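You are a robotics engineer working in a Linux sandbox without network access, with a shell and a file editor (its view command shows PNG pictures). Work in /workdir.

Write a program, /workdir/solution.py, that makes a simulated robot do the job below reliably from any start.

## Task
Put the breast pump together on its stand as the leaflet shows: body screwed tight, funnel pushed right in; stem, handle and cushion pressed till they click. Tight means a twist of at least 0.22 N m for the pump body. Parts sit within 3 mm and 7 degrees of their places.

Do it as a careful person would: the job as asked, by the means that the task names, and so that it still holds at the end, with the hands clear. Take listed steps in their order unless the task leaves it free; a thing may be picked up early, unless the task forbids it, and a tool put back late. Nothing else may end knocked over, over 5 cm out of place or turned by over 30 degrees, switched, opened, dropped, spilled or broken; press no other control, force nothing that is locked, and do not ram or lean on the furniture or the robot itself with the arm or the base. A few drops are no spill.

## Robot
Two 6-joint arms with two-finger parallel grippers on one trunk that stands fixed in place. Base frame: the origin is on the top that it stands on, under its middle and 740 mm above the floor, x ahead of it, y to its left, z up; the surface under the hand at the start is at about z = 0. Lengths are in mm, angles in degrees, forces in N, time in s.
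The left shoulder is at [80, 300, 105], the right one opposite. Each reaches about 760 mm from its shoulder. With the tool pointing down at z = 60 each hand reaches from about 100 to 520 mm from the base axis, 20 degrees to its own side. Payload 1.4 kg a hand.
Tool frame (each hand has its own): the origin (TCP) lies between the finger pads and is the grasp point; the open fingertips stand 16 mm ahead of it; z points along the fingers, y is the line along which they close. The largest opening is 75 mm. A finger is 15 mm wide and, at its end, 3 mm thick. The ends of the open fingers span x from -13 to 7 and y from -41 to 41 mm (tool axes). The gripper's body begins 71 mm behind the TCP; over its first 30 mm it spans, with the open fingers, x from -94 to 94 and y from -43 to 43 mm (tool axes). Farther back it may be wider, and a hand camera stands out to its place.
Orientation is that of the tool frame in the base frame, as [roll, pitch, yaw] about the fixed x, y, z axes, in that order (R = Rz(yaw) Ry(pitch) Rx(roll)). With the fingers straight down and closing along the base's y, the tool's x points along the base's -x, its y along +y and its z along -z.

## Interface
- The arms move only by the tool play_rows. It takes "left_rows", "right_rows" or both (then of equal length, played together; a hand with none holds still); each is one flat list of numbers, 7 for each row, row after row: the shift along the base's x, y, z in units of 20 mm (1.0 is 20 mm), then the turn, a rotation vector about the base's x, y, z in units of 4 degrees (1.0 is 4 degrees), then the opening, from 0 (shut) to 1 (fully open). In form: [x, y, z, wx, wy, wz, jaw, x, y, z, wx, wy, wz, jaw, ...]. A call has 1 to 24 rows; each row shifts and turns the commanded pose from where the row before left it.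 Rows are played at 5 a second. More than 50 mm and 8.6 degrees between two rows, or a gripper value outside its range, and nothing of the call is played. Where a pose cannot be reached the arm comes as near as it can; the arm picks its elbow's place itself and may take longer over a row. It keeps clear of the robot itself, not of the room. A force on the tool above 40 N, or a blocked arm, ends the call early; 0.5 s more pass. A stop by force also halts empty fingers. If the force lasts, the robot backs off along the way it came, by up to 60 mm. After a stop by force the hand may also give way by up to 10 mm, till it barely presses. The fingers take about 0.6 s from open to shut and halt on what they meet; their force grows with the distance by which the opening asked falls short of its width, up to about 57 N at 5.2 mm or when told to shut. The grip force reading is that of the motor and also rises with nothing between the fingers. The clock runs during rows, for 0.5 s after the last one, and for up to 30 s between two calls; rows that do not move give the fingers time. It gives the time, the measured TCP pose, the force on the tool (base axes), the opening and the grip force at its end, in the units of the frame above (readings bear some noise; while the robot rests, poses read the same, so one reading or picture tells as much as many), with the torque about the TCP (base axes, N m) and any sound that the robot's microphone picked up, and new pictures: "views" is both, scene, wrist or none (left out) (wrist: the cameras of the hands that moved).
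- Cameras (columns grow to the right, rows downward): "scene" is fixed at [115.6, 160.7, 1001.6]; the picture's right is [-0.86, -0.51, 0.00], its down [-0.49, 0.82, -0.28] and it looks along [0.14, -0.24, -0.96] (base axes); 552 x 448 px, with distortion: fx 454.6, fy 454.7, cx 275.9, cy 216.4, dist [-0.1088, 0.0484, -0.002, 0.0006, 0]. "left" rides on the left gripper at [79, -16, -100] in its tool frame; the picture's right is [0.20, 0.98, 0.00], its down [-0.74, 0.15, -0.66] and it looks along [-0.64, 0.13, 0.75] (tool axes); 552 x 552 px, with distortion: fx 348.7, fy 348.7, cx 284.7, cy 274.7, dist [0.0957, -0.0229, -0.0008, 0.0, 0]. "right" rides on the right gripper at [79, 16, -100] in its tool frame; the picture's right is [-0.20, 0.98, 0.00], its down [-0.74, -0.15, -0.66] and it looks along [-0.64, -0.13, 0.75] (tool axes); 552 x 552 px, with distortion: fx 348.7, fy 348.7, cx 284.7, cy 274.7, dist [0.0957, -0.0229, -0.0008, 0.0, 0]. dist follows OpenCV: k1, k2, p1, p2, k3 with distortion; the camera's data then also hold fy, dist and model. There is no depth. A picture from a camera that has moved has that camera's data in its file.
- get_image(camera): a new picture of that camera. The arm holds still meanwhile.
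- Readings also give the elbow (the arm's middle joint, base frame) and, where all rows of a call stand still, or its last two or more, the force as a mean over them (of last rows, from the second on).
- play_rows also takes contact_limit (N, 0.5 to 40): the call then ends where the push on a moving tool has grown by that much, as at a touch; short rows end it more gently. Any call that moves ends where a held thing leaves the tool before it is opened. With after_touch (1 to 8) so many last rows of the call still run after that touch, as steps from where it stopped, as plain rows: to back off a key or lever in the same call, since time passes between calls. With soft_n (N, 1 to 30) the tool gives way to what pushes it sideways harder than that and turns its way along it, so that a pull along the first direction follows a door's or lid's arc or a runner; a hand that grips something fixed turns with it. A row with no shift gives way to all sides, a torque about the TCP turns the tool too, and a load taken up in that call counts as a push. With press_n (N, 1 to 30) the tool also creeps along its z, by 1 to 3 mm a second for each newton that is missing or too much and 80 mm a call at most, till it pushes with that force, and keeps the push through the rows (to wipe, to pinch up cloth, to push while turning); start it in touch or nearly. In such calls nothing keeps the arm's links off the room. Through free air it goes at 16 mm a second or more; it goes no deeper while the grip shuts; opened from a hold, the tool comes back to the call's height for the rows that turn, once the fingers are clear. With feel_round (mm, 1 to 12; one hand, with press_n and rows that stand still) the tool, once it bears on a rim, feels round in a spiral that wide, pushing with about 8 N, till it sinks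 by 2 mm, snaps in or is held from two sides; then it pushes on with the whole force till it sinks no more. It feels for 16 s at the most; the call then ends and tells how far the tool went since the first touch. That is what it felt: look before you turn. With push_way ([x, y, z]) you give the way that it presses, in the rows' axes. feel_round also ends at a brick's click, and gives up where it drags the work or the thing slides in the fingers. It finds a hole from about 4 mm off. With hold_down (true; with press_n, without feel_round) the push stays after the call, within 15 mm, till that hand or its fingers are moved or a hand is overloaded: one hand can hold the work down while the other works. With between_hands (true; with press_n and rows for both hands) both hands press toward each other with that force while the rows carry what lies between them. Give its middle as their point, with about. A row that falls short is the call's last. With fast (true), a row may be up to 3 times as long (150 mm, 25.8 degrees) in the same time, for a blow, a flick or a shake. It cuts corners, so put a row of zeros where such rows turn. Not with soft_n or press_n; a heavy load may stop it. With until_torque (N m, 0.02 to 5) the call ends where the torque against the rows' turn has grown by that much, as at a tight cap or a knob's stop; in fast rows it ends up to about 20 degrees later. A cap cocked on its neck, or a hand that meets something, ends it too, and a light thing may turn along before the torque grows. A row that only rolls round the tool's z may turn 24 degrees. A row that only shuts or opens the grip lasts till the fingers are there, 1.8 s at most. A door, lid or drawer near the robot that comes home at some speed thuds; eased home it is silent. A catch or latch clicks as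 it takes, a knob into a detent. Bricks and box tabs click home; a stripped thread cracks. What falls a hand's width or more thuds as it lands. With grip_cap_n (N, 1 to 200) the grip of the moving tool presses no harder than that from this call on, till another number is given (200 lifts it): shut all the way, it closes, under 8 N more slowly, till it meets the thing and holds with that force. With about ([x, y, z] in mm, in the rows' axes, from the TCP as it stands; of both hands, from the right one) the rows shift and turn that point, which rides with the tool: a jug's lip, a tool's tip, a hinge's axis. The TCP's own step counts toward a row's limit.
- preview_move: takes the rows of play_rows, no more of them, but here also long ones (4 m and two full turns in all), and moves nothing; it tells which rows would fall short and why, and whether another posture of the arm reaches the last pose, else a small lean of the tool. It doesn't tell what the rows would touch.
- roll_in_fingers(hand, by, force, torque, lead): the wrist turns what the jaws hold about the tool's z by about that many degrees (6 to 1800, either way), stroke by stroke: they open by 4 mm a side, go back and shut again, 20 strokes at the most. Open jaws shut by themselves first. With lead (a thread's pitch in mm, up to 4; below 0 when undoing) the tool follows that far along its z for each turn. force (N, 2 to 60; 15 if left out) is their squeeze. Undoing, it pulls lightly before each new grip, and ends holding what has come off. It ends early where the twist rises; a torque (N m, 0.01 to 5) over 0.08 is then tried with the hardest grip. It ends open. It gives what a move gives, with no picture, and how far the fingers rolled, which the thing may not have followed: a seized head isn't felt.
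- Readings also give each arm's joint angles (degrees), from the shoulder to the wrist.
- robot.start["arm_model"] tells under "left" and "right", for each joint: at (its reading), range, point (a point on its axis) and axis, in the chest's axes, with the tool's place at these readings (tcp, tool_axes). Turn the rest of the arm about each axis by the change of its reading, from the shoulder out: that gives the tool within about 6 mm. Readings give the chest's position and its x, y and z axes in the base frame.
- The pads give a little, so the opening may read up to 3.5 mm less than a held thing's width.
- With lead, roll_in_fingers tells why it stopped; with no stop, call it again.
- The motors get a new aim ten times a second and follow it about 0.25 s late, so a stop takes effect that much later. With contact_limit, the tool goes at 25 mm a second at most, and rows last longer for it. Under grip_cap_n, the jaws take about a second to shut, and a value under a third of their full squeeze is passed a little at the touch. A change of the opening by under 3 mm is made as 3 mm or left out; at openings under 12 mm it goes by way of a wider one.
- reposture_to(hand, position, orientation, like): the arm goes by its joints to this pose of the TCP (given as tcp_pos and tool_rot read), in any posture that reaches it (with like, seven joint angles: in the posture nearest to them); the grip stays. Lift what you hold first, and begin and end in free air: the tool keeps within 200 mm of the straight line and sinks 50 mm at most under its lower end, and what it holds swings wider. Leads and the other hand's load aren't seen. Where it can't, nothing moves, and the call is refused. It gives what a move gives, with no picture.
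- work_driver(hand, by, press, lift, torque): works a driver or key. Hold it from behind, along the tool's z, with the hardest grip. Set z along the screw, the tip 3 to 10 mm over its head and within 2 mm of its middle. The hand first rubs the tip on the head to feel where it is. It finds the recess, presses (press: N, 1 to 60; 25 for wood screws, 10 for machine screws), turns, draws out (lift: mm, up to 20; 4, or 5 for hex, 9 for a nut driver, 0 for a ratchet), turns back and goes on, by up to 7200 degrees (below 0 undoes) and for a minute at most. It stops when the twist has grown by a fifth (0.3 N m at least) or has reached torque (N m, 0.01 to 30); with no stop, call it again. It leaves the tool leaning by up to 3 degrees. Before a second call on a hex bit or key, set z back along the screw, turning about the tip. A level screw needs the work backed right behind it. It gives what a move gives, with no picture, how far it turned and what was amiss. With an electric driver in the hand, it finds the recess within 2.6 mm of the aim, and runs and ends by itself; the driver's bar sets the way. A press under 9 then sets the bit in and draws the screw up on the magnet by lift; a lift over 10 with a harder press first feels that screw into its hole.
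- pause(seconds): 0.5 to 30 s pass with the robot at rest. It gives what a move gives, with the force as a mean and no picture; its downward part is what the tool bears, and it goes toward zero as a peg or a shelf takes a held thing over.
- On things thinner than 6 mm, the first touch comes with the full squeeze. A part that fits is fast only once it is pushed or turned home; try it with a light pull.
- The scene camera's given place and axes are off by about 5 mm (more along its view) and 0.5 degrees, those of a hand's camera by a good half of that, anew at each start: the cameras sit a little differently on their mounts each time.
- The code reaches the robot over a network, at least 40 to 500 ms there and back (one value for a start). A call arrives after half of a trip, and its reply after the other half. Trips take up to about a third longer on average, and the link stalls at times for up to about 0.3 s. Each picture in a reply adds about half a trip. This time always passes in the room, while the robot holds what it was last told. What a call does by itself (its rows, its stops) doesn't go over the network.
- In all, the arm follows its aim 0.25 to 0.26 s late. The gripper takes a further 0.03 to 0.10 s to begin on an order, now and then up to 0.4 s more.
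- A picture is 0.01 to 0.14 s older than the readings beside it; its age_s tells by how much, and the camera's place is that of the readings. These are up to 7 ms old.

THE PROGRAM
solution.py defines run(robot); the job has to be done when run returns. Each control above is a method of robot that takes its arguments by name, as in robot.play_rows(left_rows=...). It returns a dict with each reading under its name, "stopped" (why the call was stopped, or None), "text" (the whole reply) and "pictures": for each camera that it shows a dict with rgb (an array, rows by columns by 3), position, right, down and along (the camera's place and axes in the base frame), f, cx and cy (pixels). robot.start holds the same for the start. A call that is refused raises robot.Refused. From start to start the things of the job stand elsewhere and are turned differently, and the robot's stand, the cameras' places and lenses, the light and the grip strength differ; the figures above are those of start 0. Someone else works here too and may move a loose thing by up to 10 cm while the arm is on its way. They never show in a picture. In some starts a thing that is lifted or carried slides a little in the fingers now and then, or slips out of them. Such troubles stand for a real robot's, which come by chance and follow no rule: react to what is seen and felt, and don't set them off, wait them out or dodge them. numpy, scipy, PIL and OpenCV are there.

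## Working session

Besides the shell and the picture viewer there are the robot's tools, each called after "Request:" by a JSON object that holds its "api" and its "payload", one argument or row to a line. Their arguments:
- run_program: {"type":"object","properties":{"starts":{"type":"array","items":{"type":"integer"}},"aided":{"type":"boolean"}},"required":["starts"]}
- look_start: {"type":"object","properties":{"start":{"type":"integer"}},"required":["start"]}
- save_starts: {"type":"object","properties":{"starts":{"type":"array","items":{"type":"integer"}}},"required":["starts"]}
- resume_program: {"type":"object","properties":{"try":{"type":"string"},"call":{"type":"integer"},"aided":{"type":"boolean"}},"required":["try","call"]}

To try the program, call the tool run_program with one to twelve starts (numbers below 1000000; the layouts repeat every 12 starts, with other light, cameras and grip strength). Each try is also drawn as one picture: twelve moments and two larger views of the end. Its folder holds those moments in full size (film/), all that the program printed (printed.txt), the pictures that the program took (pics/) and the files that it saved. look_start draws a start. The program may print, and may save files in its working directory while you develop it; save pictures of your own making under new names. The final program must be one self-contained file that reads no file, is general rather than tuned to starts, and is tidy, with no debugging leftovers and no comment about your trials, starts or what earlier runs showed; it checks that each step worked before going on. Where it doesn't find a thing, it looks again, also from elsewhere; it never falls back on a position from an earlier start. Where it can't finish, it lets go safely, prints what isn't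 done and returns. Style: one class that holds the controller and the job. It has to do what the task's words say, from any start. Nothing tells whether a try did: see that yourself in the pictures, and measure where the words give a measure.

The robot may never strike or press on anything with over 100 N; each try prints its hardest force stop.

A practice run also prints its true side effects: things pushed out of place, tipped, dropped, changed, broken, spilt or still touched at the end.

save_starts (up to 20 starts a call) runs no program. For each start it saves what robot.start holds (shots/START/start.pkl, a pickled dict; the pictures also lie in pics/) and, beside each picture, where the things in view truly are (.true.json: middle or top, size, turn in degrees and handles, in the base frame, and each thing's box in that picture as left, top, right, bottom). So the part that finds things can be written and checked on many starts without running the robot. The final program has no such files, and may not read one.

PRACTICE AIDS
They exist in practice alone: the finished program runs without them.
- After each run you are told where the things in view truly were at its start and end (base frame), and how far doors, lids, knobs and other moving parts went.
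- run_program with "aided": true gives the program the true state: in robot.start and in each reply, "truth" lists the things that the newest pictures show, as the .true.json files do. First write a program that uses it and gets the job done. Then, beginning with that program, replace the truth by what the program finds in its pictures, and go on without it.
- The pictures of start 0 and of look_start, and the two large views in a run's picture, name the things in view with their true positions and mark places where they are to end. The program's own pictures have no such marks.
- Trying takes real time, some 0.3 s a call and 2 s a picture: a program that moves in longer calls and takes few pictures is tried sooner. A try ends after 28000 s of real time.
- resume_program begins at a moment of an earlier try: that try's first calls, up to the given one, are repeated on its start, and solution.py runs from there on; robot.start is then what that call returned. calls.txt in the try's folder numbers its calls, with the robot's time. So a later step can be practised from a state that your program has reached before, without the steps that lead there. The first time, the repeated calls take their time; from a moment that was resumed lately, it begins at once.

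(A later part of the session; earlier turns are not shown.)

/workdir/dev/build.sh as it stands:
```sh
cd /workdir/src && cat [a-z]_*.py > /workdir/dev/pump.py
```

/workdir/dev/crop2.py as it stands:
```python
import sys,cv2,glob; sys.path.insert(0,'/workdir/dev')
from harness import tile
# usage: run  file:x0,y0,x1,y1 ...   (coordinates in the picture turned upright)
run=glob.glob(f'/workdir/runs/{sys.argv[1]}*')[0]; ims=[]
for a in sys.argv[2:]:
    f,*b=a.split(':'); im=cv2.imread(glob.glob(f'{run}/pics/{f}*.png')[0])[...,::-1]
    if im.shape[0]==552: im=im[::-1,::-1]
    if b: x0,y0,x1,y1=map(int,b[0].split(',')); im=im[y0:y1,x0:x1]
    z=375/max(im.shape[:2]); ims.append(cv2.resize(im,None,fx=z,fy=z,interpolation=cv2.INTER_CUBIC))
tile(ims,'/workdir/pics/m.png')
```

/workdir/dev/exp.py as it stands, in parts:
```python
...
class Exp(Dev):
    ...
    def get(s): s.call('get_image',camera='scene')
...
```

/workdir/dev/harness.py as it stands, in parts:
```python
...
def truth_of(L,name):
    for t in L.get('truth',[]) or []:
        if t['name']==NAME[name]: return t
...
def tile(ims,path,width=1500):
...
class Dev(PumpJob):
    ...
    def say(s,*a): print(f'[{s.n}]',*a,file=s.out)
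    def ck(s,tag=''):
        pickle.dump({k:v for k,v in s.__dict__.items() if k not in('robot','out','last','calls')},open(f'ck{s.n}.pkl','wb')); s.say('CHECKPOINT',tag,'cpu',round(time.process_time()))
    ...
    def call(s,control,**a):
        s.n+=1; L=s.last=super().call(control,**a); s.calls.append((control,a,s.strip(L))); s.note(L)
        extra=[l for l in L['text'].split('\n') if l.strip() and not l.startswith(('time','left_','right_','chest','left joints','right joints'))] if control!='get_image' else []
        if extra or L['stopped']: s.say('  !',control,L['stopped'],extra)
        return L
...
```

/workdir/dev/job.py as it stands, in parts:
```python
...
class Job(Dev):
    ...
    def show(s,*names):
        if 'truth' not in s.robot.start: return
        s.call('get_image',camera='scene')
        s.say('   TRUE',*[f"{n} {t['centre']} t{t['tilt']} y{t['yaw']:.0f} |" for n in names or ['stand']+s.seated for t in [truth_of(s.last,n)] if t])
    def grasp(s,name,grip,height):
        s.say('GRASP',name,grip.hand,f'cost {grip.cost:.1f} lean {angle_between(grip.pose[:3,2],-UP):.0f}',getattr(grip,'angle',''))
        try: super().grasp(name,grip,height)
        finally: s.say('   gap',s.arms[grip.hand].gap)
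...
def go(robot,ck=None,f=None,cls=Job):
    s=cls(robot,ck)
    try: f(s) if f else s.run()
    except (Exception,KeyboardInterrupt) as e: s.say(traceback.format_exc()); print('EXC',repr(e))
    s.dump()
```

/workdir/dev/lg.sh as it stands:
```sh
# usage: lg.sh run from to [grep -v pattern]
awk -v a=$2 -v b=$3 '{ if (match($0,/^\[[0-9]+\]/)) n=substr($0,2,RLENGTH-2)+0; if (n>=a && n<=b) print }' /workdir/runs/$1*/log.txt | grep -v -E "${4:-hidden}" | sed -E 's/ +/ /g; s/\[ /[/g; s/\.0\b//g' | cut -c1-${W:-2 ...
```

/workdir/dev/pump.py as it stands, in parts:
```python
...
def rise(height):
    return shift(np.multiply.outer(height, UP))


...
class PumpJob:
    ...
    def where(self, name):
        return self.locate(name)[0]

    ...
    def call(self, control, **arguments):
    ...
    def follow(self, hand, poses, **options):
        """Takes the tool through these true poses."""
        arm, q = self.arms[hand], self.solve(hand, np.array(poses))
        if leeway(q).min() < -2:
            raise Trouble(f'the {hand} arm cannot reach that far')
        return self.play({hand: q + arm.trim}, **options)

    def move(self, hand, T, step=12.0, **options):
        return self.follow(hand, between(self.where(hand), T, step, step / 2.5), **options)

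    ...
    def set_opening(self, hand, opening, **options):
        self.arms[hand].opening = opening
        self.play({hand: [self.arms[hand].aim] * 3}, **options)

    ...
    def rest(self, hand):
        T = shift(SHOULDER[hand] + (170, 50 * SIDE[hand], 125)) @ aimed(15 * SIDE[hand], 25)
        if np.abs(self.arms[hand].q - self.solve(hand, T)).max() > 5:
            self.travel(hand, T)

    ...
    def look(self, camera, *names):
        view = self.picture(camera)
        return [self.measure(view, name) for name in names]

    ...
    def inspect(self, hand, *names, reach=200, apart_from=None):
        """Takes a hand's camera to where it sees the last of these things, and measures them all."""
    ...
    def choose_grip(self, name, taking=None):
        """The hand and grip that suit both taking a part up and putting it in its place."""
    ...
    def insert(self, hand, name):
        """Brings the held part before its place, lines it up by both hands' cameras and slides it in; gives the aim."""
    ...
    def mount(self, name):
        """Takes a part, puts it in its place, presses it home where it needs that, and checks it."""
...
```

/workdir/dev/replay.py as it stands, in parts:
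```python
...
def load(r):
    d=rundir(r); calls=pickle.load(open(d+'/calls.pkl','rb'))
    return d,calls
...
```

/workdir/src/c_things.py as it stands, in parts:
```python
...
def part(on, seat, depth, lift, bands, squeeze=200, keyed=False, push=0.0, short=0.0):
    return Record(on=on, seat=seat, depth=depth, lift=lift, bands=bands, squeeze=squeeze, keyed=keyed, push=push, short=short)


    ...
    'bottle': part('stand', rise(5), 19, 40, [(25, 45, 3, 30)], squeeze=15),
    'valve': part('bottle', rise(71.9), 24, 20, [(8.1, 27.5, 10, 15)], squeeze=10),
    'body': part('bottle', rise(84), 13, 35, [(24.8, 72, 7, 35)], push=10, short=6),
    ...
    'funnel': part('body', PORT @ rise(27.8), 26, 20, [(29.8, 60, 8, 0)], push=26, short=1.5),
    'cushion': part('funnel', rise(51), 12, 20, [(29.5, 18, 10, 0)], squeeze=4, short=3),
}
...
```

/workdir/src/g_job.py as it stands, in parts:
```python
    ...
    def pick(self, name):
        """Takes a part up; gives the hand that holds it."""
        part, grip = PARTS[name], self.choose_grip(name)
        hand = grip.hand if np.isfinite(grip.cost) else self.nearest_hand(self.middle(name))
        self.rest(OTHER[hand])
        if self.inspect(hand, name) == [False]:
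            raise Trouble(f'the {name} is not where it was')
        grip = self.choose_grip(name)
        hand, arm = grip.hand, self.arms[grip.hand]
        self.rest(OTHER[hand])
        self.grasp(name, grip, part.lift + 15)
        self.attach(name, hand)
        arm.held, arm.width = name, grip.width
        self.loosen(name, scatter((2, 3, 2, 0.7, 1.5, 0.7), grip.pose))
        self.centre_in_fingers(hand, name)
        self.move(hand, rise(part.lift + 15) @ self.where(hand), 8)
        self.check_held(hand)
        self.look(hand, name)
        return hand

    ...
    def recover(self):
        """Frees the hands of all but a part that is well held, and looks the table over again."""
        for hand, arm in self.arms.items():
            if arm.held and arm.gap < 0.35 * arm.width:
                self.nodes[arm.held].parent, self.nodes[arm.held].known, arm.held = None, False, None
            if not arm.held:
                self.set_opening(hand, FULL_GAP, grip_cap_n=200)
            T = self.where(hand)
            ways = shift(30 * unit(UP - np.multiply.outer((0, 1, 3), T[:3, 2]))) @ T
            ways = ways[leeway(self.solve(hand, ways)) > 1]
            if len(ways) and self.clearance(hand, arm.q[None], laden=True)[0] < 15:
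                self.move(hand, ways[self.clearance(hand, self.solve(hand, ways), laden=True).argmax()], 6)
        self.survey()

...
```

```bash
cd /workdir && cat > dev/calls.py <<'E'
import sys,pickle,glob,numpy as np
np.set_printoptions(precision=1,suppress=True,linewidth=200)
C=pickle.load(open(glob.glob(f'/workdir/runs/{sys.argv[1]}*')[0]+'/calls.pkl','rb'))
off=int(sys.argv[4]) if len(sys.argv)>4 else 0
for n in range(int(sys.argv[2]),min(int(sys.argv[3])+1,len(C)+off)):
    c,a,L=C[n-off]
    if c=='get_image': print(n,'img',a['camera']); continue
    o=[n,L['time']]
    for h in('left','right'):
        if h+'_rows' in a:
            r=np.reshape(a[h+'_rows'],(-1,7)); o+=[h[0],len(r),'d',r[:,:3].sum(0)*20,'open %.0f'%(r[-1,6]*75),'gap',L[h+'_finger_gap'],'ff',L[h+'_finger_force'],'F',L[h+'_ft_force']]
    print(*o,{k:v for k,v in a.items() if 'rows' not in k} or '',L['stopped'] or '',L.get('heard',''))
E
python3 dev/calls.py 027_start2 45 58; python3 dev/calls.py 027_start11 73 80; grep -n "def grasp" -A16 dev/exp.py dev/src_old1/*.py | grep -n -i -E "opening|cap"; W=160 sh dev/lg.sh 027_start6 0 500 "^\[[0-9]+\] +(left|right|scene)|\] F[0-9]|^ |^$|TRUE|GRASP body|gap 4"
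```

```text
45 img right
46 61.8 r 2 d [-1.5  0.  -0.4] open 42 gap 42.0 ff 0.0 F [2.1, 4.3, 1.2]   
47 62.8 r 2 d [ 0.2 -0.1  2.2] open 42 gap 42.0 ff 0.0 F [1.7, 3.3, -0.2]   
48 64.2 r 4 d [  0.1   0.3 -32. ] open 42 gap 42.0 ff 0.1 F [-0.5, -1.0, -0.9]   
49 img right
50 65.5 r 2 d [ 1.4 -0.2 -2.1] open 42 gap 42.0 ff 0.1 F [-1.3, -2.7, -0.2]   
51 66.5 r 2 d [-0.9 -0.3 -1.5] open 42 gap 42.0 ff 0.0 F [0.5, 2.4, 0.9]   
52 67.4 r 2 d [0.3 0.3 0.9] open 42 gap 42.0 ff 0.0 F [1.1, 5.1, -0.6]   
53 70.1 r 4 d [0. 0. 0.] open 0 gap 24.8 ff 8.4 F [-0.5, 0.7, 0.6] {'grip_cap_n': 10}  
54 71.7 l 4 d [0. 0. 0.] open 75 gap 74.9 ff 0.1 F [-1.0, -0.9, -2.3] {'grip_cap_n': 200}  
55 73.5 r 4 d [0. 0. 0.] open 75 gap 74.5 ff 0.0 F [0.5, -0.2, -0.1] {'grip_cap_n': 200}  
56 78.9 r 24 d [  56.9 -447.1  180.7] open 75 gap 74.5 ff 0.0 F [2.3, 0.4, 2.3]   
57 81.1 r 8 d [-79.3 -58.2  -1.1] open 75 gap 74.5 ff 0.1 F [1.2, 0.4, 2.3]   
58 img scene
73 105.3 l 2 d [ 1.2 -1.6 -0.8] open 42 gap 42.2 ff 0.0 F [-1.8, 1.2, -0.6]   
74 107.0 l 4 d [  0.  -0. -32.] open 42 gap 42.2 ff 0.0 F [0.4, -0.6, 0.9]   
75 img left
76 108.7 l 2 d [ 0.9  0.3 -3.4] open 42 gap 42.2 ff 0.1 F [-0.6, 0.4, 0.9]   
77 112.3 l 4 d [0. 0. 0.] open 0 gap 19.8 ff 7.4 F [0.8, 0.6, 4.9] {'grip_cap_n': 10}  
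78 114.3 l 4 d [0. 0. 0.] open 75 gap 75.0 ff 0.0 F [0.9, 1.5, 0.5] {'grip_cap_n': 200}  
79 115.9 r 4 d [0. 0. 0.] open 75 gap 75.0 ff 0.0 F [-0.1, -0.8, 0.9] {'grip_cap_n': 200}  
80 118.8 l 10 d [-64.6 103.2 186.3] open 75 gap 75.0 ff 0.1 F [0.9, -1.1, -1.5]   
[6] TROUBLE the bottle is not where it was [('mount', 1419), ('pick', 1102)]
[13] GRASP bottle left cost 0.4 lean 28 
[46] PLACE bottle True [0.7 -0.5 0.3] true [307, 202, 53] z[5, 101] t0 y-138 err [0.3 -0.3 -0.5] t0.3 y-141
[47] CHECKPOINT bottle in place cpu 6
[51] GRASP valve left cost 0.7 lean 14 
[60] gap 13.2
[77] in valve 16 [1.3 16.1 1.2] F [-1.1 0.6 1.4] gap 13
[78] in valve 0 [0.7 -0.3 0.3] F [1.2 -1.4 1.7] gap 13.2
[81] PLACE valve True [0.8 -0.9 0.8] true [307, 202, 96] z[77, 114] t0 y116 err [1.3 -0.1 -2. ] t1 y117
[82] CHECKPOINT valve in place cpu 9
[116] PLACE body True [0.8 5.6 0.4] true [316, 208, 142] z[95, 189] t0 y-152 err [1.6 -0.1 -1.2] t0.4 y-152
[117] CHECKPOINT body in place cpu 12
[252] CHECKPOINT body tight cpu 17
[252] TURN [-92. -82. -72. -62. -52. -42. -32. -22. -12. -2. 8. 18. 28. 38. 48.] [10.1 9. 8.6 8.4 8.5 9.1 10.1 inf inf inf inf inf inf inf inf] -62
[282] CHECKPOINT port turned to the hands cpu 21
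[284] GRASP diaphragm left cost 0.9 lean 28 
[294] gap 8.1
[313] in diaphragm 8.5 [1.4 6.4 0.1] F [2.2 -0.9 1.4] gap 8.1
[314] in diaphragm 0 [0.7 -0.5 0.1] F [2. 0.3 3.1] gap 8.1
[317] PLACE diaphragm True [0.6 -0.9 0.2] true [308, 204, 182] z[167, 196] t0 y40 err [2.3 0.4 -3.2] t0.4 y40
[318] CHECKPOINT diaphragm in place cpu 24
[321] GRASP stem left cost 1.1 lean 28 
[332] gap 17.8
[353] in stem 1.5 [0.3 1.6 0.1] F [0.1 0.3 0.6] gap 17.8
[358] ! play_rows None ['heard: snap']
[362] PLACE stem True [0.8 -0.2 0.8] true [308, 204, 201] z[185, 218] t0 y-40 err [3.6 -0.1 -2.8] t0.5 y-40
[363] CHECKPOINT stem in place cpu 27
[367] GRASP handle left cost 0.5 lean 28 
[401] ! play_rows None ['heard: snap']
[405] PLACE handle True [2.1 -2. 0.6] true [318, 185, 145] z[93, 197] t0 y-60 err [4.8 -1.3 -4.5] t0.9 y-60
[406] CHECKPOINT handle in place cpu 31
[409] GRASP funnel left cost 1.9 lean 14 
[417] gap 59.4
[438] in funnel 18 [0.5 17.7 0.3] F [-0.9 2. 1.1] gap 59.4
[439] in funnel 1.5 [0.4 1. 0.1] F [0.2 3.3 2.1] gap 59.4
[439] GRASP handle right cost 1.1 lean 63 
[456] ! play_rows stopped in row 3 (left hand): the force on the tool passed its limit at 40 N (the readings are from after the stop); the commanded pose is now
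[457] ! play_rows None ['stops so far: 1, the hardest at 40 N']
[458] ! play_rows None ['stops so far: 1, the hardest at 40 N']
[459] ! play_rows None ['stops so far: 1, the hardest at 40 N']
[460] ! play_rows None ['stops so far: 1, the hardest at 40 N']
[461] ! play_rows None ['stops so far: 1, the hardest at 40 N']
[462] PLACE funnel True [1.7 0.2 1.5] true [282, 249, 164] z[111, 217] t56 y14 err [3.2 0.5 -1.8] t55.9 y15
[463] CHECKPOINT funnel in place cpu 36
[464] ! play_rows None ['stops so far: 1, the hardest at 40 N']
[465] ! play_rows None ['stops so far: 1, the hardest at 40 N']
[466] ! play_rows None ['stops so far: 1, the hardest at 40 N']
[467] ! play_rows None ['stops so far: 1, the hardest at 40 N']
[468] GRASP cushion left cost 1.9 lean 14 
[469] ! play_rows None ['stops so far: 1, the hardest at 40 N']
[471] ! play_rows None ['stops so far: 1, the hardest at 40 N']
[472] ! play_rows None ['stops so far: 1, the hardest at 40 N']
[474] ! play_rows None ['stops so far: 1, the hardest at 40 N']
[475] ! play_rows None ['stops so far: 1, the hardest at 40 N']
[476] ! play_rows None ['stops so far: 1, the hardest at 40 N']
[477] ! play_rows None ['stops so far: 1, the hardest at 40 N']
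[478] ! play_rows None ['stops so far: 1, the hardest at 40 N']
[478] gap 55.6
[479] ! play_rows stopped in row 6 (left hand): the held thing left the tool; the commanded pose is now the measured one ['stops so far: 1, the hardest at 40 N'
[481] ! play_rows None ['stops so far: 1, the hardest at 40 N']
[482] ! play_rows None ['stops so far: 1, the hardest at 40 N']
[482] TROUBLE the cushion has slipped out of the fingers [('mount', 1421), ('insert', 1168), ('check_held', 1119)]
[483] ! play_rows None ['stops so far: 1, the hardest at 40 N']
[484] ! play_rows None ['stops so far: 1, the hardest at 40 N']
[485] ! play_rows None ['stops so far: 1, the hardest at 40 N']
[486] LYING cushion {'name': 'funnel cushion', 'centre': [272, -128, 22], 'size': [59, 59, 29], 'yaw': -88, 'tilt': 48, 'foot_top_z': [-17, 62]}
[486] Traceback (most recent call last):
pump.Trouble: the cushion has slipped out of the fingers
During handling of the above exception, another exception occurred:
Traceback (most recent call last):
KeyboardInterrupt: lying cushion
```

```bash
cd /workdir && sed -i "s/'left joints','right joints'))/'left joints','right joints','stops so far'))/" dev/harness.py; ls runs/027_start6/pics | tail -8; python3 dev/calls.py 027_start6 469 483;  W=170 sh dev/lg.sh 027_start6 0 13 ; W=170 sh dev/lg.sh 027_start6 464 482 "stops so|hidden"; python3 - <<'E'
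import sys,cv2,glob; sys.path.insert(0,'/workdir/dev')
from harness import tile
fs=['027_start2/fits/049_valve.png','027_start11/fits/075_valve.png','027_start6/fits/006_bottle.png']+[f[14:] for f in sorted(glob.glob('/workdir/runs/027_start6/fits/4*_cushion.png'))]
tile([cv2.imread('/workdir/runs/'+f)[...,::-1] for f in fs],'/workdir/pics/m.png')
E
```

```text
518_left.json
518_left.png
521_left.json
521_left.png
528_left.json
528_left.png
535_scene.json
535_scene.png
469 731.0 l 4 d [  6.8 -17.5 -31.5] open 75 gap 75.1 ff 0.2 F [-1.2, 4.7, -1.6]   
470 img left
471 732.6 l 2 d [-0.6  2.   2.6] open 75 gap 75.1 ff 0.1 F [1.5, -4.3, 1.7]   
472 734.4 l 4 d [ -0.    0.1 -32.1] open 75 gap 75.1 ff 0.1 F [3.4, -9.8, 0.7]   
473 img left
474 735.8 l 2 d [ 1.2 -0.1 -2.2] open 75 gap 75.1 ff 0.1 F [-1.3, 1.1, -0.5]   
475 736.9 l 2 d [ 0.3  0.  -1.2] open 75 gap 75.1 ff 0.1 F [0.6, -1.9, 0.8]   
476 738.0 l 2 d [ 0.3 -0.6 -0.1] open 75 gap 75.1 ff 0.0 F [-2.1, 3.7, -0.3]   
477 739.0 l 2 d [-0.3  0.7  0.3] open 75 gap 75.1 ff 0.0 F [-2.2, 4.3, -1.7]   
478 742.1 l 4 d [0. 0. 0.] open 0 gap 55.6 ff 5.3 F [1.0, -2.0, 2.4] {'grip_cap_n': 4}  
479 744.6 l 6 d [ 0.  -0.2 34.7] open 0 gap 38.3 ff 0.0 F [1.8, -4.3, 2.1]  stopped in row 6 (left hand): the held thing left the tool; the commanded pose is now the measured one 
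480 img left
481 750.9 l 24 d [ 81.8 421.1 214.3] open 0 gap 0.0 ff 17.7 F [-1.4, -2.4, -2.1]   
482 753.8 l 11 d [-94.4  14.4 -86.9] open 0 gap 0.0 ff 18.0 F [0.4, 0.7, 0.7]   
483 755.7 l 4 d [0. 0. 0.] open 75 gap 75.1 ff 0.1 F [0.3, 1.0, 0.3] {'grip_cap_n': 200}  
[4] scene stand q0.68 s1.00 sur0 [0.2 -0.1 0. -3.5 2.6 2.9] e[0. 0. 0.] t0
[4] scene bottle q0.58 s0.49 sur0 [-0.1 0. -0. -0.9 0.1 1.3] e[0. 0. 0.] t0
[4] scene valve q0.65 s1.00 sur0 [-0. -0. -0. -1.3 -0.6 -0.3] e[0. 0. -0.5] t0
[4] scene body q0.61 s0.99 sur0 [-0.1 -0.1 0.8 -1.7 0.8 0.5] e[0. 0. 0.] t0
[4] scene diaphragm q0.74 s1.00 sur0 [-0. 0. 0. 1. -0.1 -0.4] e[0. 0. 0.] t0
[4] scene stem q0.70 s0.81 sur0 [-0. -0. -0. 0. -0.2 0. ] e[0. 0. -0.5] t0
[4] scene handle q0.68 s1.00 sur0 [-0.1 -0.1 -0.8 1.2 -0.2 1.8] e[0. 0. 0.] t0
[4] scene funnel q0.49 s0.92 sur0 [0. -0. 0. 0.7 0.2 1.1] e[0. 0. 0.] t0
[4] scene cushion q0.75 s0.93 sur0 [0. -0.1 -0. -0.9 -0.3 0.6] e[0. 0. -0.5] t0
[4] scene grey tray q0.65 s0.82 sur0 [-0. -0.1 -0.3 1.1 -1.2 0. ] e[0. 0. -0.5] t0
[4] scene blue tray q0.65 s0.94 sur0 [0.1 0.3 -0.3 0.5 -0.3 -1.4] e[0. 0. 0.] t0
[6] left bottle q0.13 s1.00 sur10 [1.9 1.9 -0.3 -12. 7.1 16.7] e[54.9 -11.1 -0. ] t0
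[6] left bottle q0.24 s0.82 sur15 [-1.8 -2.6 -1. -24.1 -47.6 -12.4] e[54.9 -11.1 -0. ] t0
[6] TROUBLE the bottle is not where it was [('mount', 1419), ('pick', 1102)]
[11] scene stand q0.68 s1.00 sur0 [0.1 -0.2 -0. -0.3 -0. 0.5] e[-0.8 -0. -0. ] t0
[11] scene bottle q0.69 s1.00 sur0 [-0.6 -0.3 0. -0.8 -0.3 0.4] e[0. 0. 0.] t0
[11] scene valve q0.64 s1.00 sur0 [0. -0. -0. -0.2 -0. -0.2] e[0.1 0.5 -0.5] t0
[11] scene body q0.59 s0.92 sur0 [-0.1 -0.1 0.4 -0.1 0.2 -0.2] e[0.5 1.4 0. ] t0
[11] scene diaphragm q0.73 s1.00 sur0 [-0. 0. 0. 0.1 0. -0.2] e[0.5 0.3 0. ] t0
[11] scene stem q0.69 s0.81 sur0 [-0. -0. -0. -0.1 -0.1 -0. ] e[-0. 0.5 -0.5] t0
[11] scene handle q0.69 s1.00 sur0 [-0. -0.2 -0.1 0. -0.1 0.4] e[0.2 -1.2 0. ] t0
[11] scene funnel q0.49 s0.92 sur0 [0. 0. 0. 0. -0. 0.4] e[0.6 -0.8 0. ] t0
[11] scene cushion q0.74 s0.91 sur0 [0. -0. 0. -0.3 -0.1 0.5] e[0. 0.4 -0.5] t0
[11] scene grey tray q0.65 s0.81 sur0 [-0.1 0. 0.1 0.3 -0.3 0.6] e[-0.9 -0.9 -0.5] t0
[11] scene blue tray q0.66 s0.94 sur0 [0.1 0.3 -0. 0.4 0.3 -1.2] e[-0.7 -0. -0. ] t0
[13] left bottle q0.75 s1.00 sur0 [-0.2 1.8 1. -3.2 -2. 0.9] e[0.4 0.9 0. ] t0
[13] GRASP bottle left cost 0.4 lean 28 
[468] left cushion q0.70 s0.93 sur19 [-0.2 -0.5 0. -1.9 -1.2 4. ] e[-1.8 0.3 -0.5] t0
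[468] GRASP cushion left cost 1.9 lean 14 
[470] left cushion q0.70 s0.93 sur17 [-0.3 -0.1 0. -2.2 -2.1 3.3] e[-1.7 0.2 -0.3] t0
[473] left cushion q0.78 s0.94 sur17 [-0.8 -0.4 -0. -1.9 -1.1 3.1] e[-2.1 0.5 -0.1] t0
[478] gap 55.6
[480] left cushion q0.08 s0.88 sur0 [0.2 -0.4 -0.3 0.1 0.2 0. ] e[-13.2 -6.7 31. ] t48
[480] left cushion q0.17 s0.99 sur25 [-2.4 3. -0.7 -14.2 -2.8 -13.4] e[-13.2 -6.7 31. ] t48
[482] TROUBLE the cushion has slipped out of the fingers [('mount', 1421), ('insert', 1168), ('check_held', 1119)]
```

View /workdir/pics/m.png

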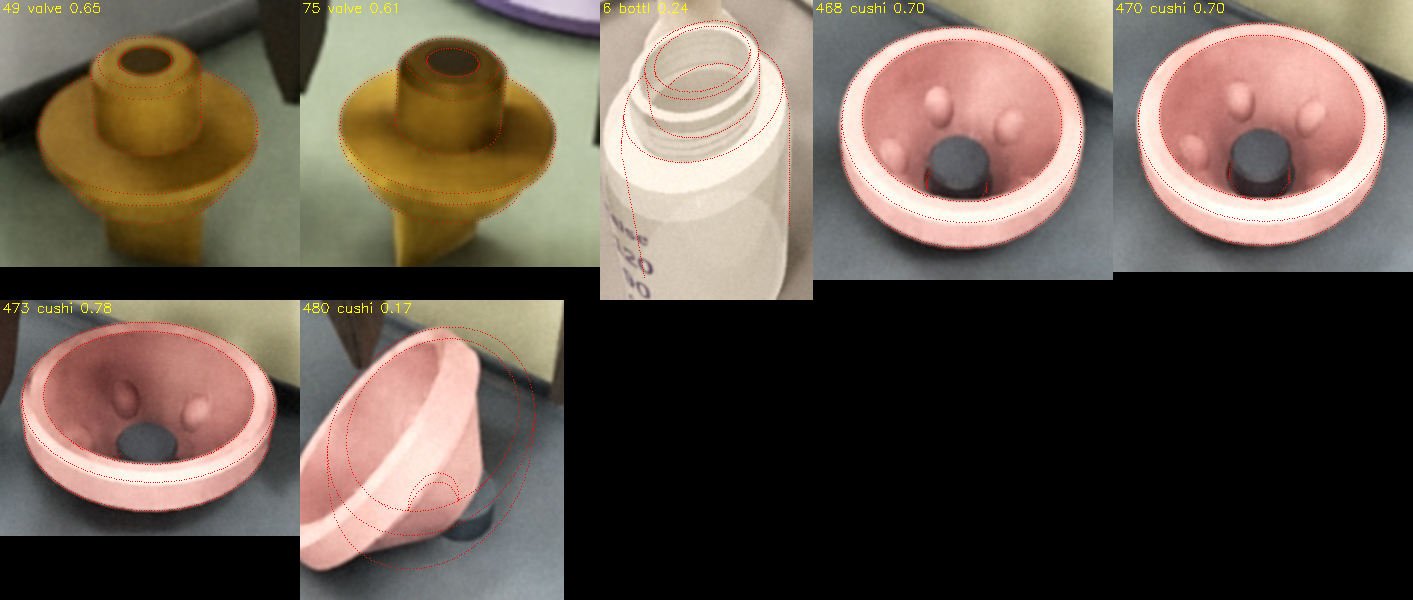

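```bash
cd /workdir && sed -n '1,4p;462,466p' runs/027_start6/calls.txt | cut -c1-150; wc -l runs/027_start6/calls.txt; W=170 sh dev/lg.sh 021 588 640 "stops so|hidden|funnel|handle|body" | head -50; W=170 sh dev/lg.sh 027_start6 439 462 "stops so|hidden"
```

```text
1 3.2 s play_rows
2 6.1 s play_rows
3 6.2 s get_image
4 6.5 s get_image
462 712.1 s get_image
463 712.8 s get_image
464 718.7 s play_rows
465 720.1 s play_rows
466 725.8 s play_rows
486 runs/027_start6/calls.txt
[590] right cushion q0.70 s0.93 sur10 [0.1 0.1 0. 0.5 -2.3 1.9] e[0.2 -0.2 -0.3] t0
[592] right cushion q0.66 s0.93 sur12 [-0.1 -0.1 0.1 -1.1 -1.8 2.8] e[0. -0.6 -0.4] t0
[595] right cushion q0.68 s0.93 sur8 [-0.3 0.2 0.1 -1.1 -1.5 1.8] e[-0.1 -0.4 -0.3] t0
[602] right cushion q0.61 s0.90 sur14 [1.8 1. -0.1 -0.6 0.8 -3.6] e[0.5 -0.1 3.9] t0
[602] held rel [191.7 -211.2 143. ] tilt 55 lag [-0.3 0.1 0.1] [0.4 -0.7 -0.5] F [-1.1 -0.2 -1.6] T [0, -0.02, 0.01] gap 44.1 5.1
[604] right cushion q0.60 s0.90 sur3 [-0.4 1.3 -0.7 -0.5 -0.1 -0.8] e[0.4 -0.4 0.7] t54
[606] left cushion q0.55 s0.68 sur18 [-0.4 -0.9 0.8 3.3 2.5 -2.1] e[0.3 -0.2 1.6] t54
[612] right cushion q0.59 s0.89 sur2 [0.1 0.8 -0.3 -0.6 -0.2 0.1] e[2. 0.5 1.7] t55
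[613] left cushion q0.58 s0.60 sur7 [-0.7 -0.3 0.1 0.8 0.4 -1.4] e[1.9 0.5 1.7] t55
[617] CHECKPOINT cpu 8
[618] z=12 rel [-0.7 -0. 11.7] tilt 0.3 lag [0.1 0.1 0.1] [-0.2 -0.4 -0.2] F [-0.8 -1.5 -0.9] T [0, 0.03, 0] gap 39.2 7
[619] z=8 rel [-0.7 0.7 8.6] tilt 0.3 lag [0.1 -0. -0. ] [-0.3 -0.8 0.8] F [-0.6 -1.2 1. ] T [0.01, 0.02, 0.06] gap 39.2 7.1
[620] z=4 rel [-0.7 0.3 4.4] tilt 0.2 lag [0. 0.1 -0. ] [-0.4 -0.8 0.4] F [-1.8 -0.9 0. ] T [-0.01, 0.03, 0.04] gap 39.2 6.8
[621] z=0 rel [-0.5 -0. 1.1] tilt 0.3 lag [0.1 0.1 0.1] [-0.6 -1.6 0.4] F [0.2 -1.7 1.7] T [-0.02, 0, 0.06] gap 39.2 7.7
[622] hold 1.6097663617421212 -101.45959519205125 56.118957576186595 58.91238756043554
[628] holder gap 48.8
[629] CHECKPOINT cpu 9
[630] F5 F [-0.5 -1.2 0.7] [-0.02, 0, 0.04] off [0. 0. 0.] [0. 0. 0.] gap 39.2 | H [-2.6 2.3 -0.5] [-0.6 -1.5 -0.8]
[631] F10 F [-1.6 -4.9 3.2] [-0.03, 0.05, 0.06] off [0.3 0.5 -1. ] [0.1 -0.2 0.1] gap 39.2 | H [3.7 2.5 4.2] [-1.5 -2.3 -2. ]
[632] F14 F [-5. -7.3 3.4] [0.06, -0.04, 0.05] off [1. 0.6 -1.1] [-0.1 -0.2 -0. ] gap 39.2 | H [-1.7 7.6 3.5] [-1.2 -3.1 -2.5]
[633] F18 F [-4.3 -7.3 4.6] [0.08, -0.03, 0.02] off [1.6 1.9 -2.2] [-0.2 -0.1 0.2] gap 39.2 | H [1.1 6.3 6.8] [-2.1 -4. -2.5]
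[634] F22 F [-2.8 -7.5 6.2] [-0.01, -0.03, 0] off [3.3 2.9 -5.1] [-0.4 -0.2 -0.2] gap 39.2 | H [-0.1 10. 4.9] [-2.7 -6.8 -2.4]
[635] F25 F [-2.7 -7.5 7.5] [0.02, -0.02, -0.01] off [4.5 4.8 -6.7] [-0.5 -0.2 -0.1] gap 39.2 | H [0.4 8.9 8.8] [-2.8 -7.6 -2.9]
[637] rel [0.2 0.2 -0.5] tilt 0.3 lag [-0.3 -0.3 -0.1] [0.4 0.4 -0.1] F [-0.1 0.6 -1.5] T [0.04, -0.03, 0.01] gap 39.2 7.7
[640] right cushion q0.16 s0.95 sur1 [0.2 -0. -0. -0.2 -0.9 -0.5] e[25.2 25.5 -11.2] t51
[439] in funnel 1.5 [0.4 1. 0.1] F [0.2 3.3 2.1] gap 59.4
[439] GRASP handle right cost 1.1 lean 63 
[441] right handle q0.58 s0.51 sur14 [0.7 -0.2 -1.9 2.2 -1.2 1.5] e[3.2 -1.2 -3.2] t0
[445] right handle q0.46 s0.61 sur5 [-0.3 0.5 -0.1 -0.4 -1. 0.9] e[2.7 -1.4 -2.8] t0
[445] right handle q0.48 s0.62 sur1 [-0.3 -0.4 -0.2 -1.1 -0.9 1.9] e[2.7 -1.4 -2.8] t0
[450] gap 49.1
[451] F5 F [-2.6 6.5 5.9] [-0.02, 0.06, -0.06] off [0.5 -1. -0.9] [-0.1 0. 0.2] gap 59.4 | H [2.1 -2.8 1.7] [-1. 0.6 -1.5]
[452] F10 F [-6.5 11.6 11.6] [0.04, 0.1, -0.09] off [0.5 -1.9 -1.4] [-0.1 -0.1 0.5] gap 59.4 | H [1.5 -8.7 0.3] [-1.4 0.5 -1.9]
[453] F14 F [-9.8 15.6 15.4] [0.14, 0.15, -0.07] off [2.3 -2. -2.3] [0.4 -0.2 0.4] gap 59.4 | H [4.6 -8.7 5.8] [-2. 0.5 -2.3]
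[454] F18 F [-9.9 16.7 17.2] [0.23, 0.12, 0.02] off [2.4 -2.1 -2.8] [0.4 -0.3 0.5] gap 59.4 | H [5. -10. 7.7] [-2.7 0.4 -2.7]
[455] F21 F [-11.4 14.8 15.9] [0.19, -0.03, 0.21] off [4.5 -2. -3. ] [0.5 -0.8 0.4] gap 59.4 | H [7. -8.2 9. ] [-1.8 0.7 -2.9]
[456] F24 F [-6.2 5.4 6.7] [0.22, 0.13, -0.02] off [5.7 -1. -1.5] [0.7 -1.6 0.5] gap 59.4 | H [1.7 -3.2 0.5] [1.5 -0.2 -1.5]
[462] left body q0.69 s0.51 sur1 [-0.2 -0.2 -0.4 -0.1 0.3 0.2] e[0.8 -0.4 -2.4] t0
[462] left funnel q0.51 s0.90 sur8 [-1. -0.2 -0. -2.8 -0.9 3.2] e[4.8 -0.5 -1.3] t56
[462] PLACE funnel True [1.7 0.2 1.5] true [282, 249, 164] z[111, 217] t56 y14 err [3.2 0.5 -1.8] t55.9 y15
```

```bash
cd /workdir && python3 - <<'E'
p='src/c_things.py'; s=open(p).read()
s=s.replace("[(29.5, 18, 10, 0)], squeeze=4, short=3)","[(29.5, 18, 10, 0)], squeeze=7, short=3)")
s=s.replace("[(8.1, 27.5, 10, 15)]","[(8.1, 29.2, 10, 7)]")
open(p,'w').write(s)
E
sh dev/build.sh; cat > solution.py <<'E'
import sys; sys.path.insert(0,'/workdir/dev')
from job import *
class J(Job):
    def let_go(s,*a):
        s.show('funnel','cushion'); s.ck('before let go')
        super().let_go(*a); s.show('funnel','cushion'); s.look('left','funnel','cushion'); s.ck('let go')
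    def press(s,*a,**k):
        s.show('funnel','cushion'); s.ck('before press')
        r=super().press(*a,**k); s.show('funnel','cushion'); return r
def f(s):
    s.mount('cushion'); s.show(); s.ck()
def run(robot): go(robot,'/workdir/runs/027_start6/ck463.pkl',f,J)
E
```

```text
(no output)
```

Request:
{"api": "resume_program", "payload": {
  "try": "027_start6",
  "call": 463,
  "aided": true
}}

```text
start 6: the program ran to its end; ended at 756 s after 21 calls; force stops 1, the hardest at 40 N; side effects: none; picture: runs/028_start6/film.png
truly, at the start (base frame, mm): pump stand middle [307.0, 202.0, 12.0], turned -31.0 degrees; milk collecting bottle middle [305.0, 430.0, 52.0], turned -90.0 degrees; duckbill valve middle [102.0, 475.0, 19.0], turned -125.0 degrees; pump diaphragm middle [111.0, 12.0, 15.0], turned -24.0 degrees; pump funnel middle [268.0, -32.0, 39.0], turned -87.0 degrees; pump body middle [295.0, 535.0, 51.0], turned -90.0 degrees; pull stem middle [193.0, -93.0, 21.0], turned -87.0 degrees; pump handle middle [334.0, -101.0, 56.0], turned -87.0 degrees; funnel cushion middle [259.0, -135.0, 19.0], turned -87.0 degrees; breast pump leaflet middle [538.0, 221.0, 133.0], turned -91.0 degrees; yellow whale t-shirt middle [504.0, -197.0, 33.0], its own corners (two of the hem, then the upper outer ends) [[592.0, -162.0, 13.0], [510.0, -157.0, 2.0], [427.0, -129.0, 4.0], [539.0, -289.0, 1.0]], the middle of its top edge [423.0, -235.0, 6.0], 21% lying open; blue drying tray middle [265.0, -85.0, 53.0], turned -87.0 degrees; grey drying tray middle [250.0, 490.0, 16.0], turned -90.0 degrees; folded blue t-shirt middle [494.0, 594.0, 30.0], turned 91.0 degrees; folded grey t-shirt middle [498.0, 601.0, 10.0], turned 89.0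 degrees
truly, at the end (base frame, mm): pump stand middle [308.0, 204.0, 12.0], turned -31.0 degrees; milk collecting bottle middle [308.0, 204.0, 53.0], turned 26.0 degrees; pump funnel middle [282.0, 249.0, 164.0], turned 14.0 degrees; pump body middle [303.0, 213.0, 136.0], turned -61.0 degrees; pull stem middle [308.0, 204.0, 201.0], turned -41.0 degrees; pump handle middle [318.0, 185.0, 145.0], turned -61.0 degrees; funnel cushion middle [248.0, -142.0, 22.0], turned -79.0 degrees; grey drying tray middle [250.0, 490.0, 16.0], turned -90.0 degrees; breast pump leaflet middle [538.0, 221.0, 133.0], turned -91.0 degrees; blue drying tray middle [265.0, -85.0, 53.0], turned -87.0 degrees; yellow whale t-shirt middle [504.0, -197.0, 33.0], its own corners (two of the hem, then the upper outer ends) [[592.0, -162.0, 13.0], [510.0, -157.0, 2.0], [427.0, -129.0, 4.0], [539.0, -289.0, 1.0]], the middle of its top edge [423.0, -235.0, 6.0], 21% lying open; folded blue t-shirt middle [494.0, 594.0, 30.0], turned 91.0 degrees; folded grey t-shirt middle [498.0, 601.0, 10.0], turned 89.0 degrees
EXC Trouble('the cushion has slipped out of the fingers')
```

```bash
cd /workdir && python3 dev/calls.py 028 474 484 463;  W=170 sh dev/lg.sh 028 464 482 "stops so|hidden"; grep -n -i "cushion" runs/028*/printed.txt | head; ls runs/028*/pics; python3 dev/crop2.py 028 $(ls runs/028*/pics | grep png | tail -3 | sed 's/.png//')
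```

```text
474 736.3 l 4 d [ -0.1   0.2 -32.1] open 75 gap 75.1 ff 0.0 F [2.0, -4.3, -0.2]   
475 img left
476 737.9 l 2 d [ 1.4 -1.7  0.1] open 75 gap 75.1 ff 0.0 F [-4.0, 7.5, -1.4]   
477 738.9 l 2 d [-0.3  0.9 -0.8] open 75 gap 75.1 ff 0.1 F [2.7, -5.8, 1.0]   
478 740.0 l 2 d [0.1 0.7 0.3] open 75 gap 75.1 ff 0.1 F [1.6, -3.9, 0.5]   
479 741.1 l 2 d [-0.3 -1.   0.2] open 75 gap 75.1 ff 0.0 F [-2.7, 5.3, -1.7]   
480 744.0 l 4 d [0. 0. 0.] open 0 gap 55.9 ff 6.0 F [-1.3, 1.6, 0.0] {'grip_cap_n': 7}  
481 746.3 l 6 d [ 0.7 -0.9 36. ] open 0 gap 37.8 ff 0.1 F [0.8, -1.9, 0.6]  stopped in row 6 (left hand): the held thing left the tool; the commanded pose is now the measured one 
482 img left
483 752.7 l 24 d [ 80.5 423.5 209.8] open 0 gap 0.0 ff 17.2 F [1.2, 3.4, 1.4]   
484 755.6 l 11 d [-93.3  14.6 -87.3] open 0 gap 0.0 ff 17.7 F [-0.3, -0.1, 0.4]   
[468] left cushion q0.69 s0.93 sur19 [-0.2 -0.5 0. -2.2 -0.8 4. ] e[-1.8 0.3 -0.5] t0
[468] GRASP cushion left cost 1.9 lean 14 
[470] left cushion q0.69 s0.93 sur21 [-0.2 -0.1 0. -1.8 -2.8 3.2] e[-1.4 0.4 -0.3] t0
[475] left cushion q0.78 s0.94 sur14 [-0.7 -0.4 0. -2. -1.1 2.7] e[-2.2 0.6 -0.1] t0
[480] gap 55.9
[481] ! play_rows stopped in row 6 (left hand): the held thing left the tool; the commanded pose is now the measured one ['stopped in row 6 (left hand): the held thing le
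[482] left cushion q0.08 s0.90 sur0 [-0.4 0.6 -0.5 -0.6 -0.1 -0.2] e[11. 6.9 35.6] t48
[482] left cushion q0.14 s0.85 sur17 [-2.4 1.9 3.5 5.3 -3.2 7.2] e[11. 6.9 35.6] t48
1:EXC Trouble('the cushion has slipped out of the fingers')
514_scene.json
514_scene.png
519_left.json
519_left.png
521_left.json
521_left.png
526_left.json
526_left.png
533_left.json
533_left.png
```

View /workdir/pics/m.png

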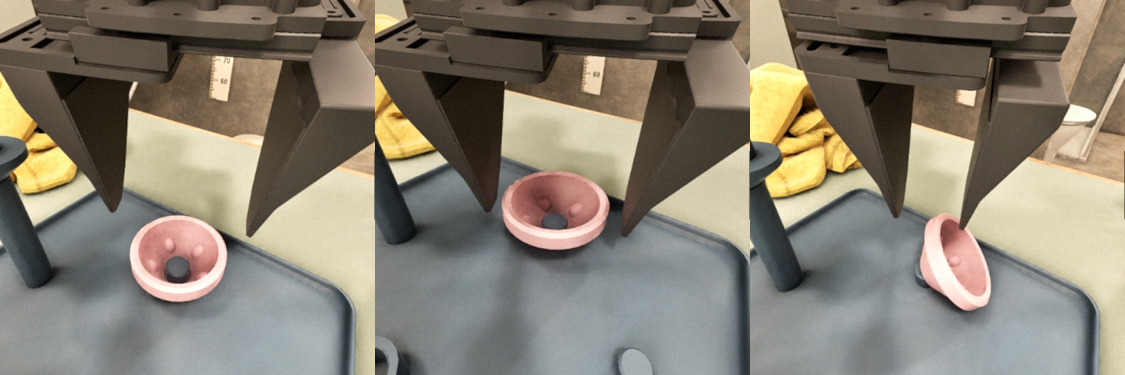

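```bash
cd /workdir && cat > solution.py <<'E'
import sys; sys.path.insert(0,'/workdir/dev')
from job import *
def f(s):
    name='cushion'; h='left'; s.rest('right'); s.inspect(h,name); grip=s.choose_grip(name)
    s.grasp(name,grip,35); a=s.arms[h]
    def shot():
        s.call('get_image',camera=h); t=truth_of(s.last,name); s.say(s.where(h)[:3,3],'gap',a.gap,t['centre'],t['tilt'],t['foot_top_z'])
    shot()
    for k in range(3): s.set_opening(h,0); shot()
    T=s.where(h)
    for z in (3,6,10,15,20,25,30,40,60):
        s.move(h,rise(z)@T); shot()
def run(robot): go(robot,'/workdir/runs/027_start6/ck463.pkl',f)
E
```

```text
(no output)
```

Request:
{"api": "resume_program", "payload": {
  "try": "027_start6",
  "call": 463,
  "aided": true
}}

```text
start 6: the program ran to its end; ended at 764 s after 42 calls; force stops 0; side effects: pump cushion is still touched; picture: runs/029_start6/film.png
truly, at the start (base frame, mm): pump stand middle [307.0, 202.0, 12.0], turned -31.0 degrees; milk collecting bottle middle [305.0, 430.0, 52.0], turned -90.0 degrees; duckbill valve middle [102.0, 475.0, 19.0], turned -125.0 degrees; pump diaphragm middle [111.0, 12.0, 15.0], turned -24.0 degrees; pump funnel middle [268.0, -32.0, 39.0], turned -87.0 degrees; pump body middle [295.0, 535.0, 51.0], turned -90.0 degrees; pull stem middle [193.0, -93.0, 21.0], turned -87.0 degrees; pump handle middle [334.0, -101.0, 56.0], turned -87.0 degrees; funnel cushion middle [259.0, -135.0, 19.0], turned -87.0 degrees; breast pump leaflet middle [538.0, 221.0, 133.0], turned -91.0 degrees; yellow whale t-shirt middle [504.0, -197.0, 33.0], its own corners (two of the hem, then the upper outer ends) [[592.0, -162.0, 13.0], [510.0, -157.0, 2.0], [427.0, -129.0, 4.0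], [539.0, -289.0, 1.0]], the middle of its top edge [423.0, -235.0, 6.0], 21% lying open; blue drying tray middle [265.0, -85.0, 53.0], turned -87.0 degrees; grey drying tray middle [250.0, 490.0, 16.0], turned -90.0 degrees; folded blue t-shirt middle [494.0, 594.0, 30.0], turned 91.0 degrees; folded grey t-shirt middle [498.0, 601.0, 10.0], turned 89.0 degrees
truly, at the end (base frame, mm): pump stand middle [308.0, 204.0, 12.0], turned -31.0 degrees; milk collecting bottle middle [308.0, 204.0, 53.0], turned 26.0 degrees; pump funnel middle [282.0, 249.0, 164.0], turned 14.0 degrees; pump body middle [303.0, 213.0, 136.0], turned -61.0 degrees; pull stem middle [308.0, 204.0, 201.0], turned -41.0 degrees; pump handle middle [318.0, 185.0, 145.0], turned -61.0 degrees; funnel cushion middle [260.0, -137.0, 80.0], turned -89.0 degrees; blue drying tray middle [265.0, -84.0, 53.0], turned -88.0 degrees; yellow whale t-shirt middle [504.0, -197.0, 33.0], its own corners (two of the hem, then the upper outer ends) [[592.0, -162.0, 13.0], [510.0, -157.0, 2.0], [427.0, -129.0, 4.0], [539.0, -289.0, 1.0]], the middle of its top edge [423.0, -235.0, 6.0], 21% lying open; breast pump leaflet middle [538.0, 221.0, 133.0], turned -91.0 degrees
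```

```bash
cd /workdir && W=170 sh dev/lg.sh 029 476 520 "stops so|hidden"; python3 dev/crop2.py 029 $(ls runs/029*/pics | grep png | tail -13 | head -12 | sed 's/.png/:120,170,440,490/')
```

```text
[480] gap 55.4
[481] [255.8 -130.6 40.5] gap 55.4 [260, -135, 19] 0 [4, 33]
[483] [255.8 -130.6 40.5] gap 55.6 [260, -135, 19] 0 [4, 33]
[485] [255.9 -130.6 40.4] gap 55.6 [260, -135, 19] 0 [4, 33]
[487] [255.9 -130.6 40.5] gap 55.4 [260, -135, 19] 0 [4, 33]
[489] [256.1 -130.4 43.3] gap 55.6 [260, -135, 21] 0 [6, 36]
[491] [256.1 -130.3 46.1] gap 55.4 [260, -134, 25] 0 [10, 39]
[493] [256.6 -129.9 51.2] gap 50.2 [260, -135, 28] 2 [13, 44]
[495] [256.7 -129.7 56.3] gap 45.4 [260, -135, 33] 2 [17, 49]
[497] [256.9 -129.6 60.5] gap 45.4 [260, -135, 37] 2 [22, 53]
[499] [256.6 -130.5 66.4] gap 45.4 [260, -136, 44] 2 [28, 60]
[501] [256.4 -129.8 70.2] gap 45.4 [260, -135, 47] 2 [31, 63]
[503] [256.8 -130.9 81.9] gap 45.4 [260, -136, 59] 2 [43, 75]
[505] [256.5 -131.5 102.6] gap 45.4 [260, -137, 80] 2 [64, 95]
```

View /workdir/pics/m.png

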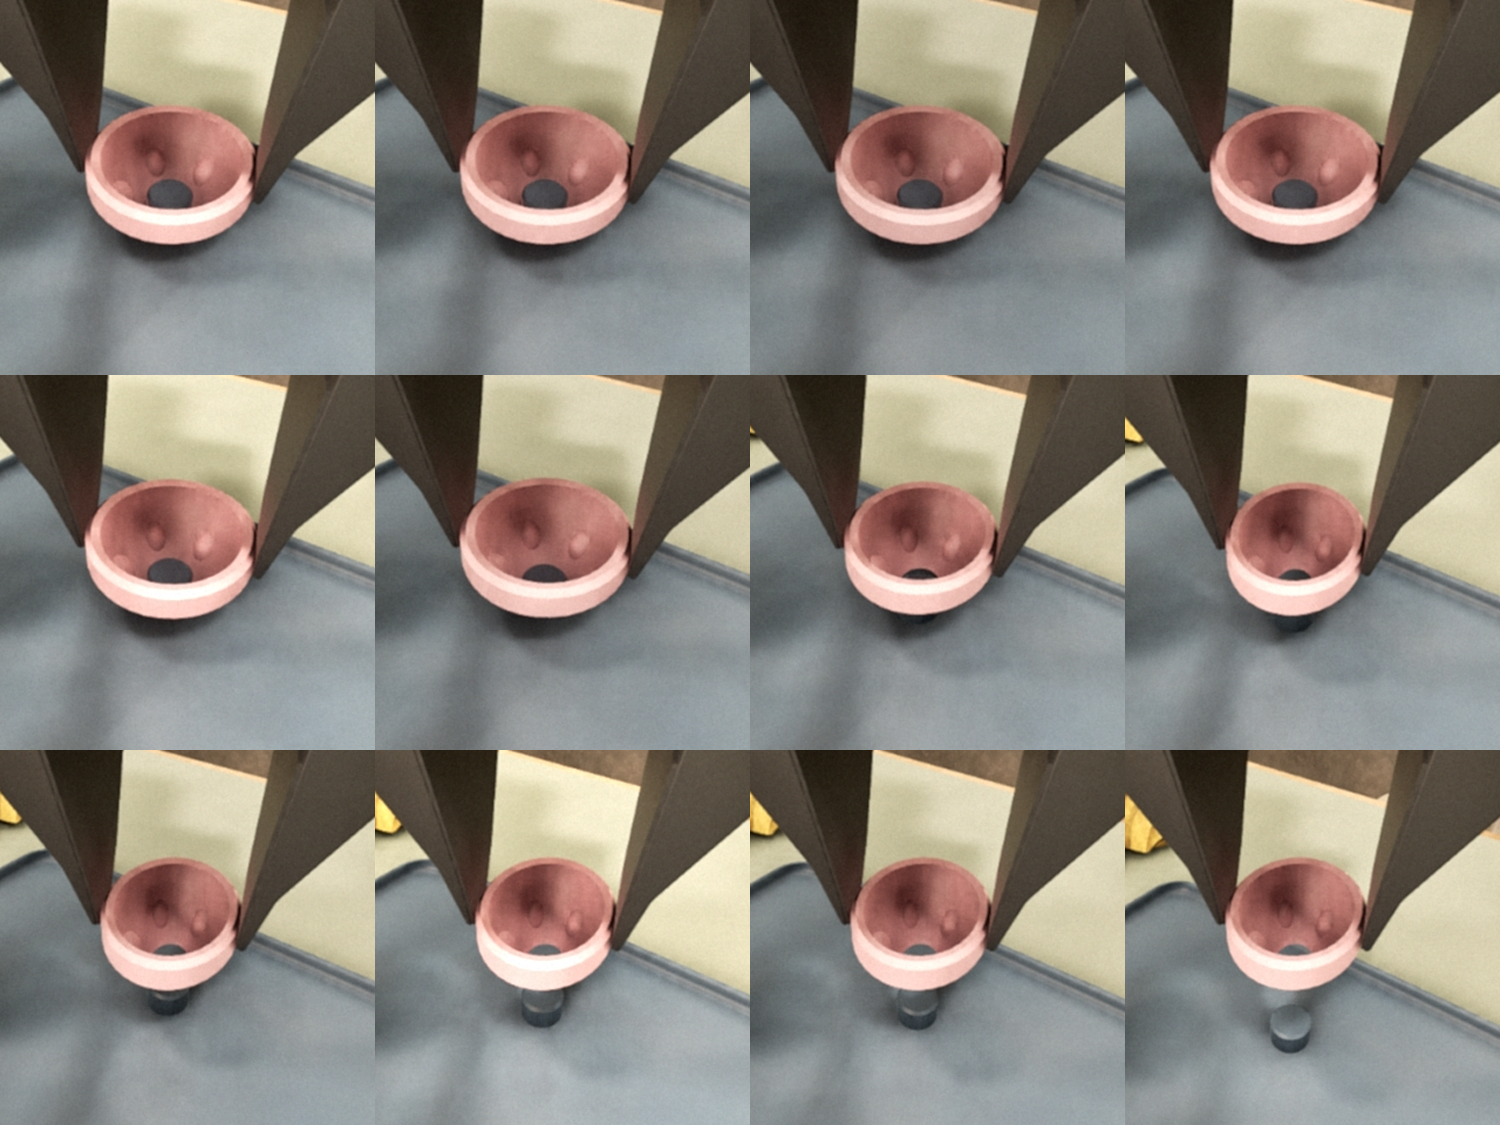

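```bash
cd /workdir && python3 - <<'E'
p='src/g_job.py'; s=open(p).read()
s=s.replace("""        self.move(hand, rise(part.lift + 15) @ self.where(hand), 8)
""","""        T = self.where(hand)
        self.follow(hand, rise(np.r_[np.arange(1, 18) if name == 'cushion' else (), np.linspace(0, part.lift + 15, 6)[3 if name == 'cushion' else 1:]]) @ T)
""")
open(p,'w').write(s)
E
sh dev/build.sh; cat > solution.py <<'E'
import sys; sys.path.insert(0,'/workdir/dev')
from job import *
class J(Job):
    def let_go(s,*a):
        s.show('funnel','cushion'); s.ck('before let go')
        super().let_go(*a); s.show('funnel','cushion'); s.look('left','funnel','cushion'); s.ck('let go')
    def press(s,*a,**k):
        s.show('funnel','cushion'); s.ck('before press')
        r=super().press(*a,**k); s.show('funnel','cushion'); return r
def f(s):
    s.mount('cushion'); s.show(); s.ck()
def run(robot): go(robot,'/workdir/runs/027_start6/ck463.pkl',f,J)
E
```

```text
(no output)
```

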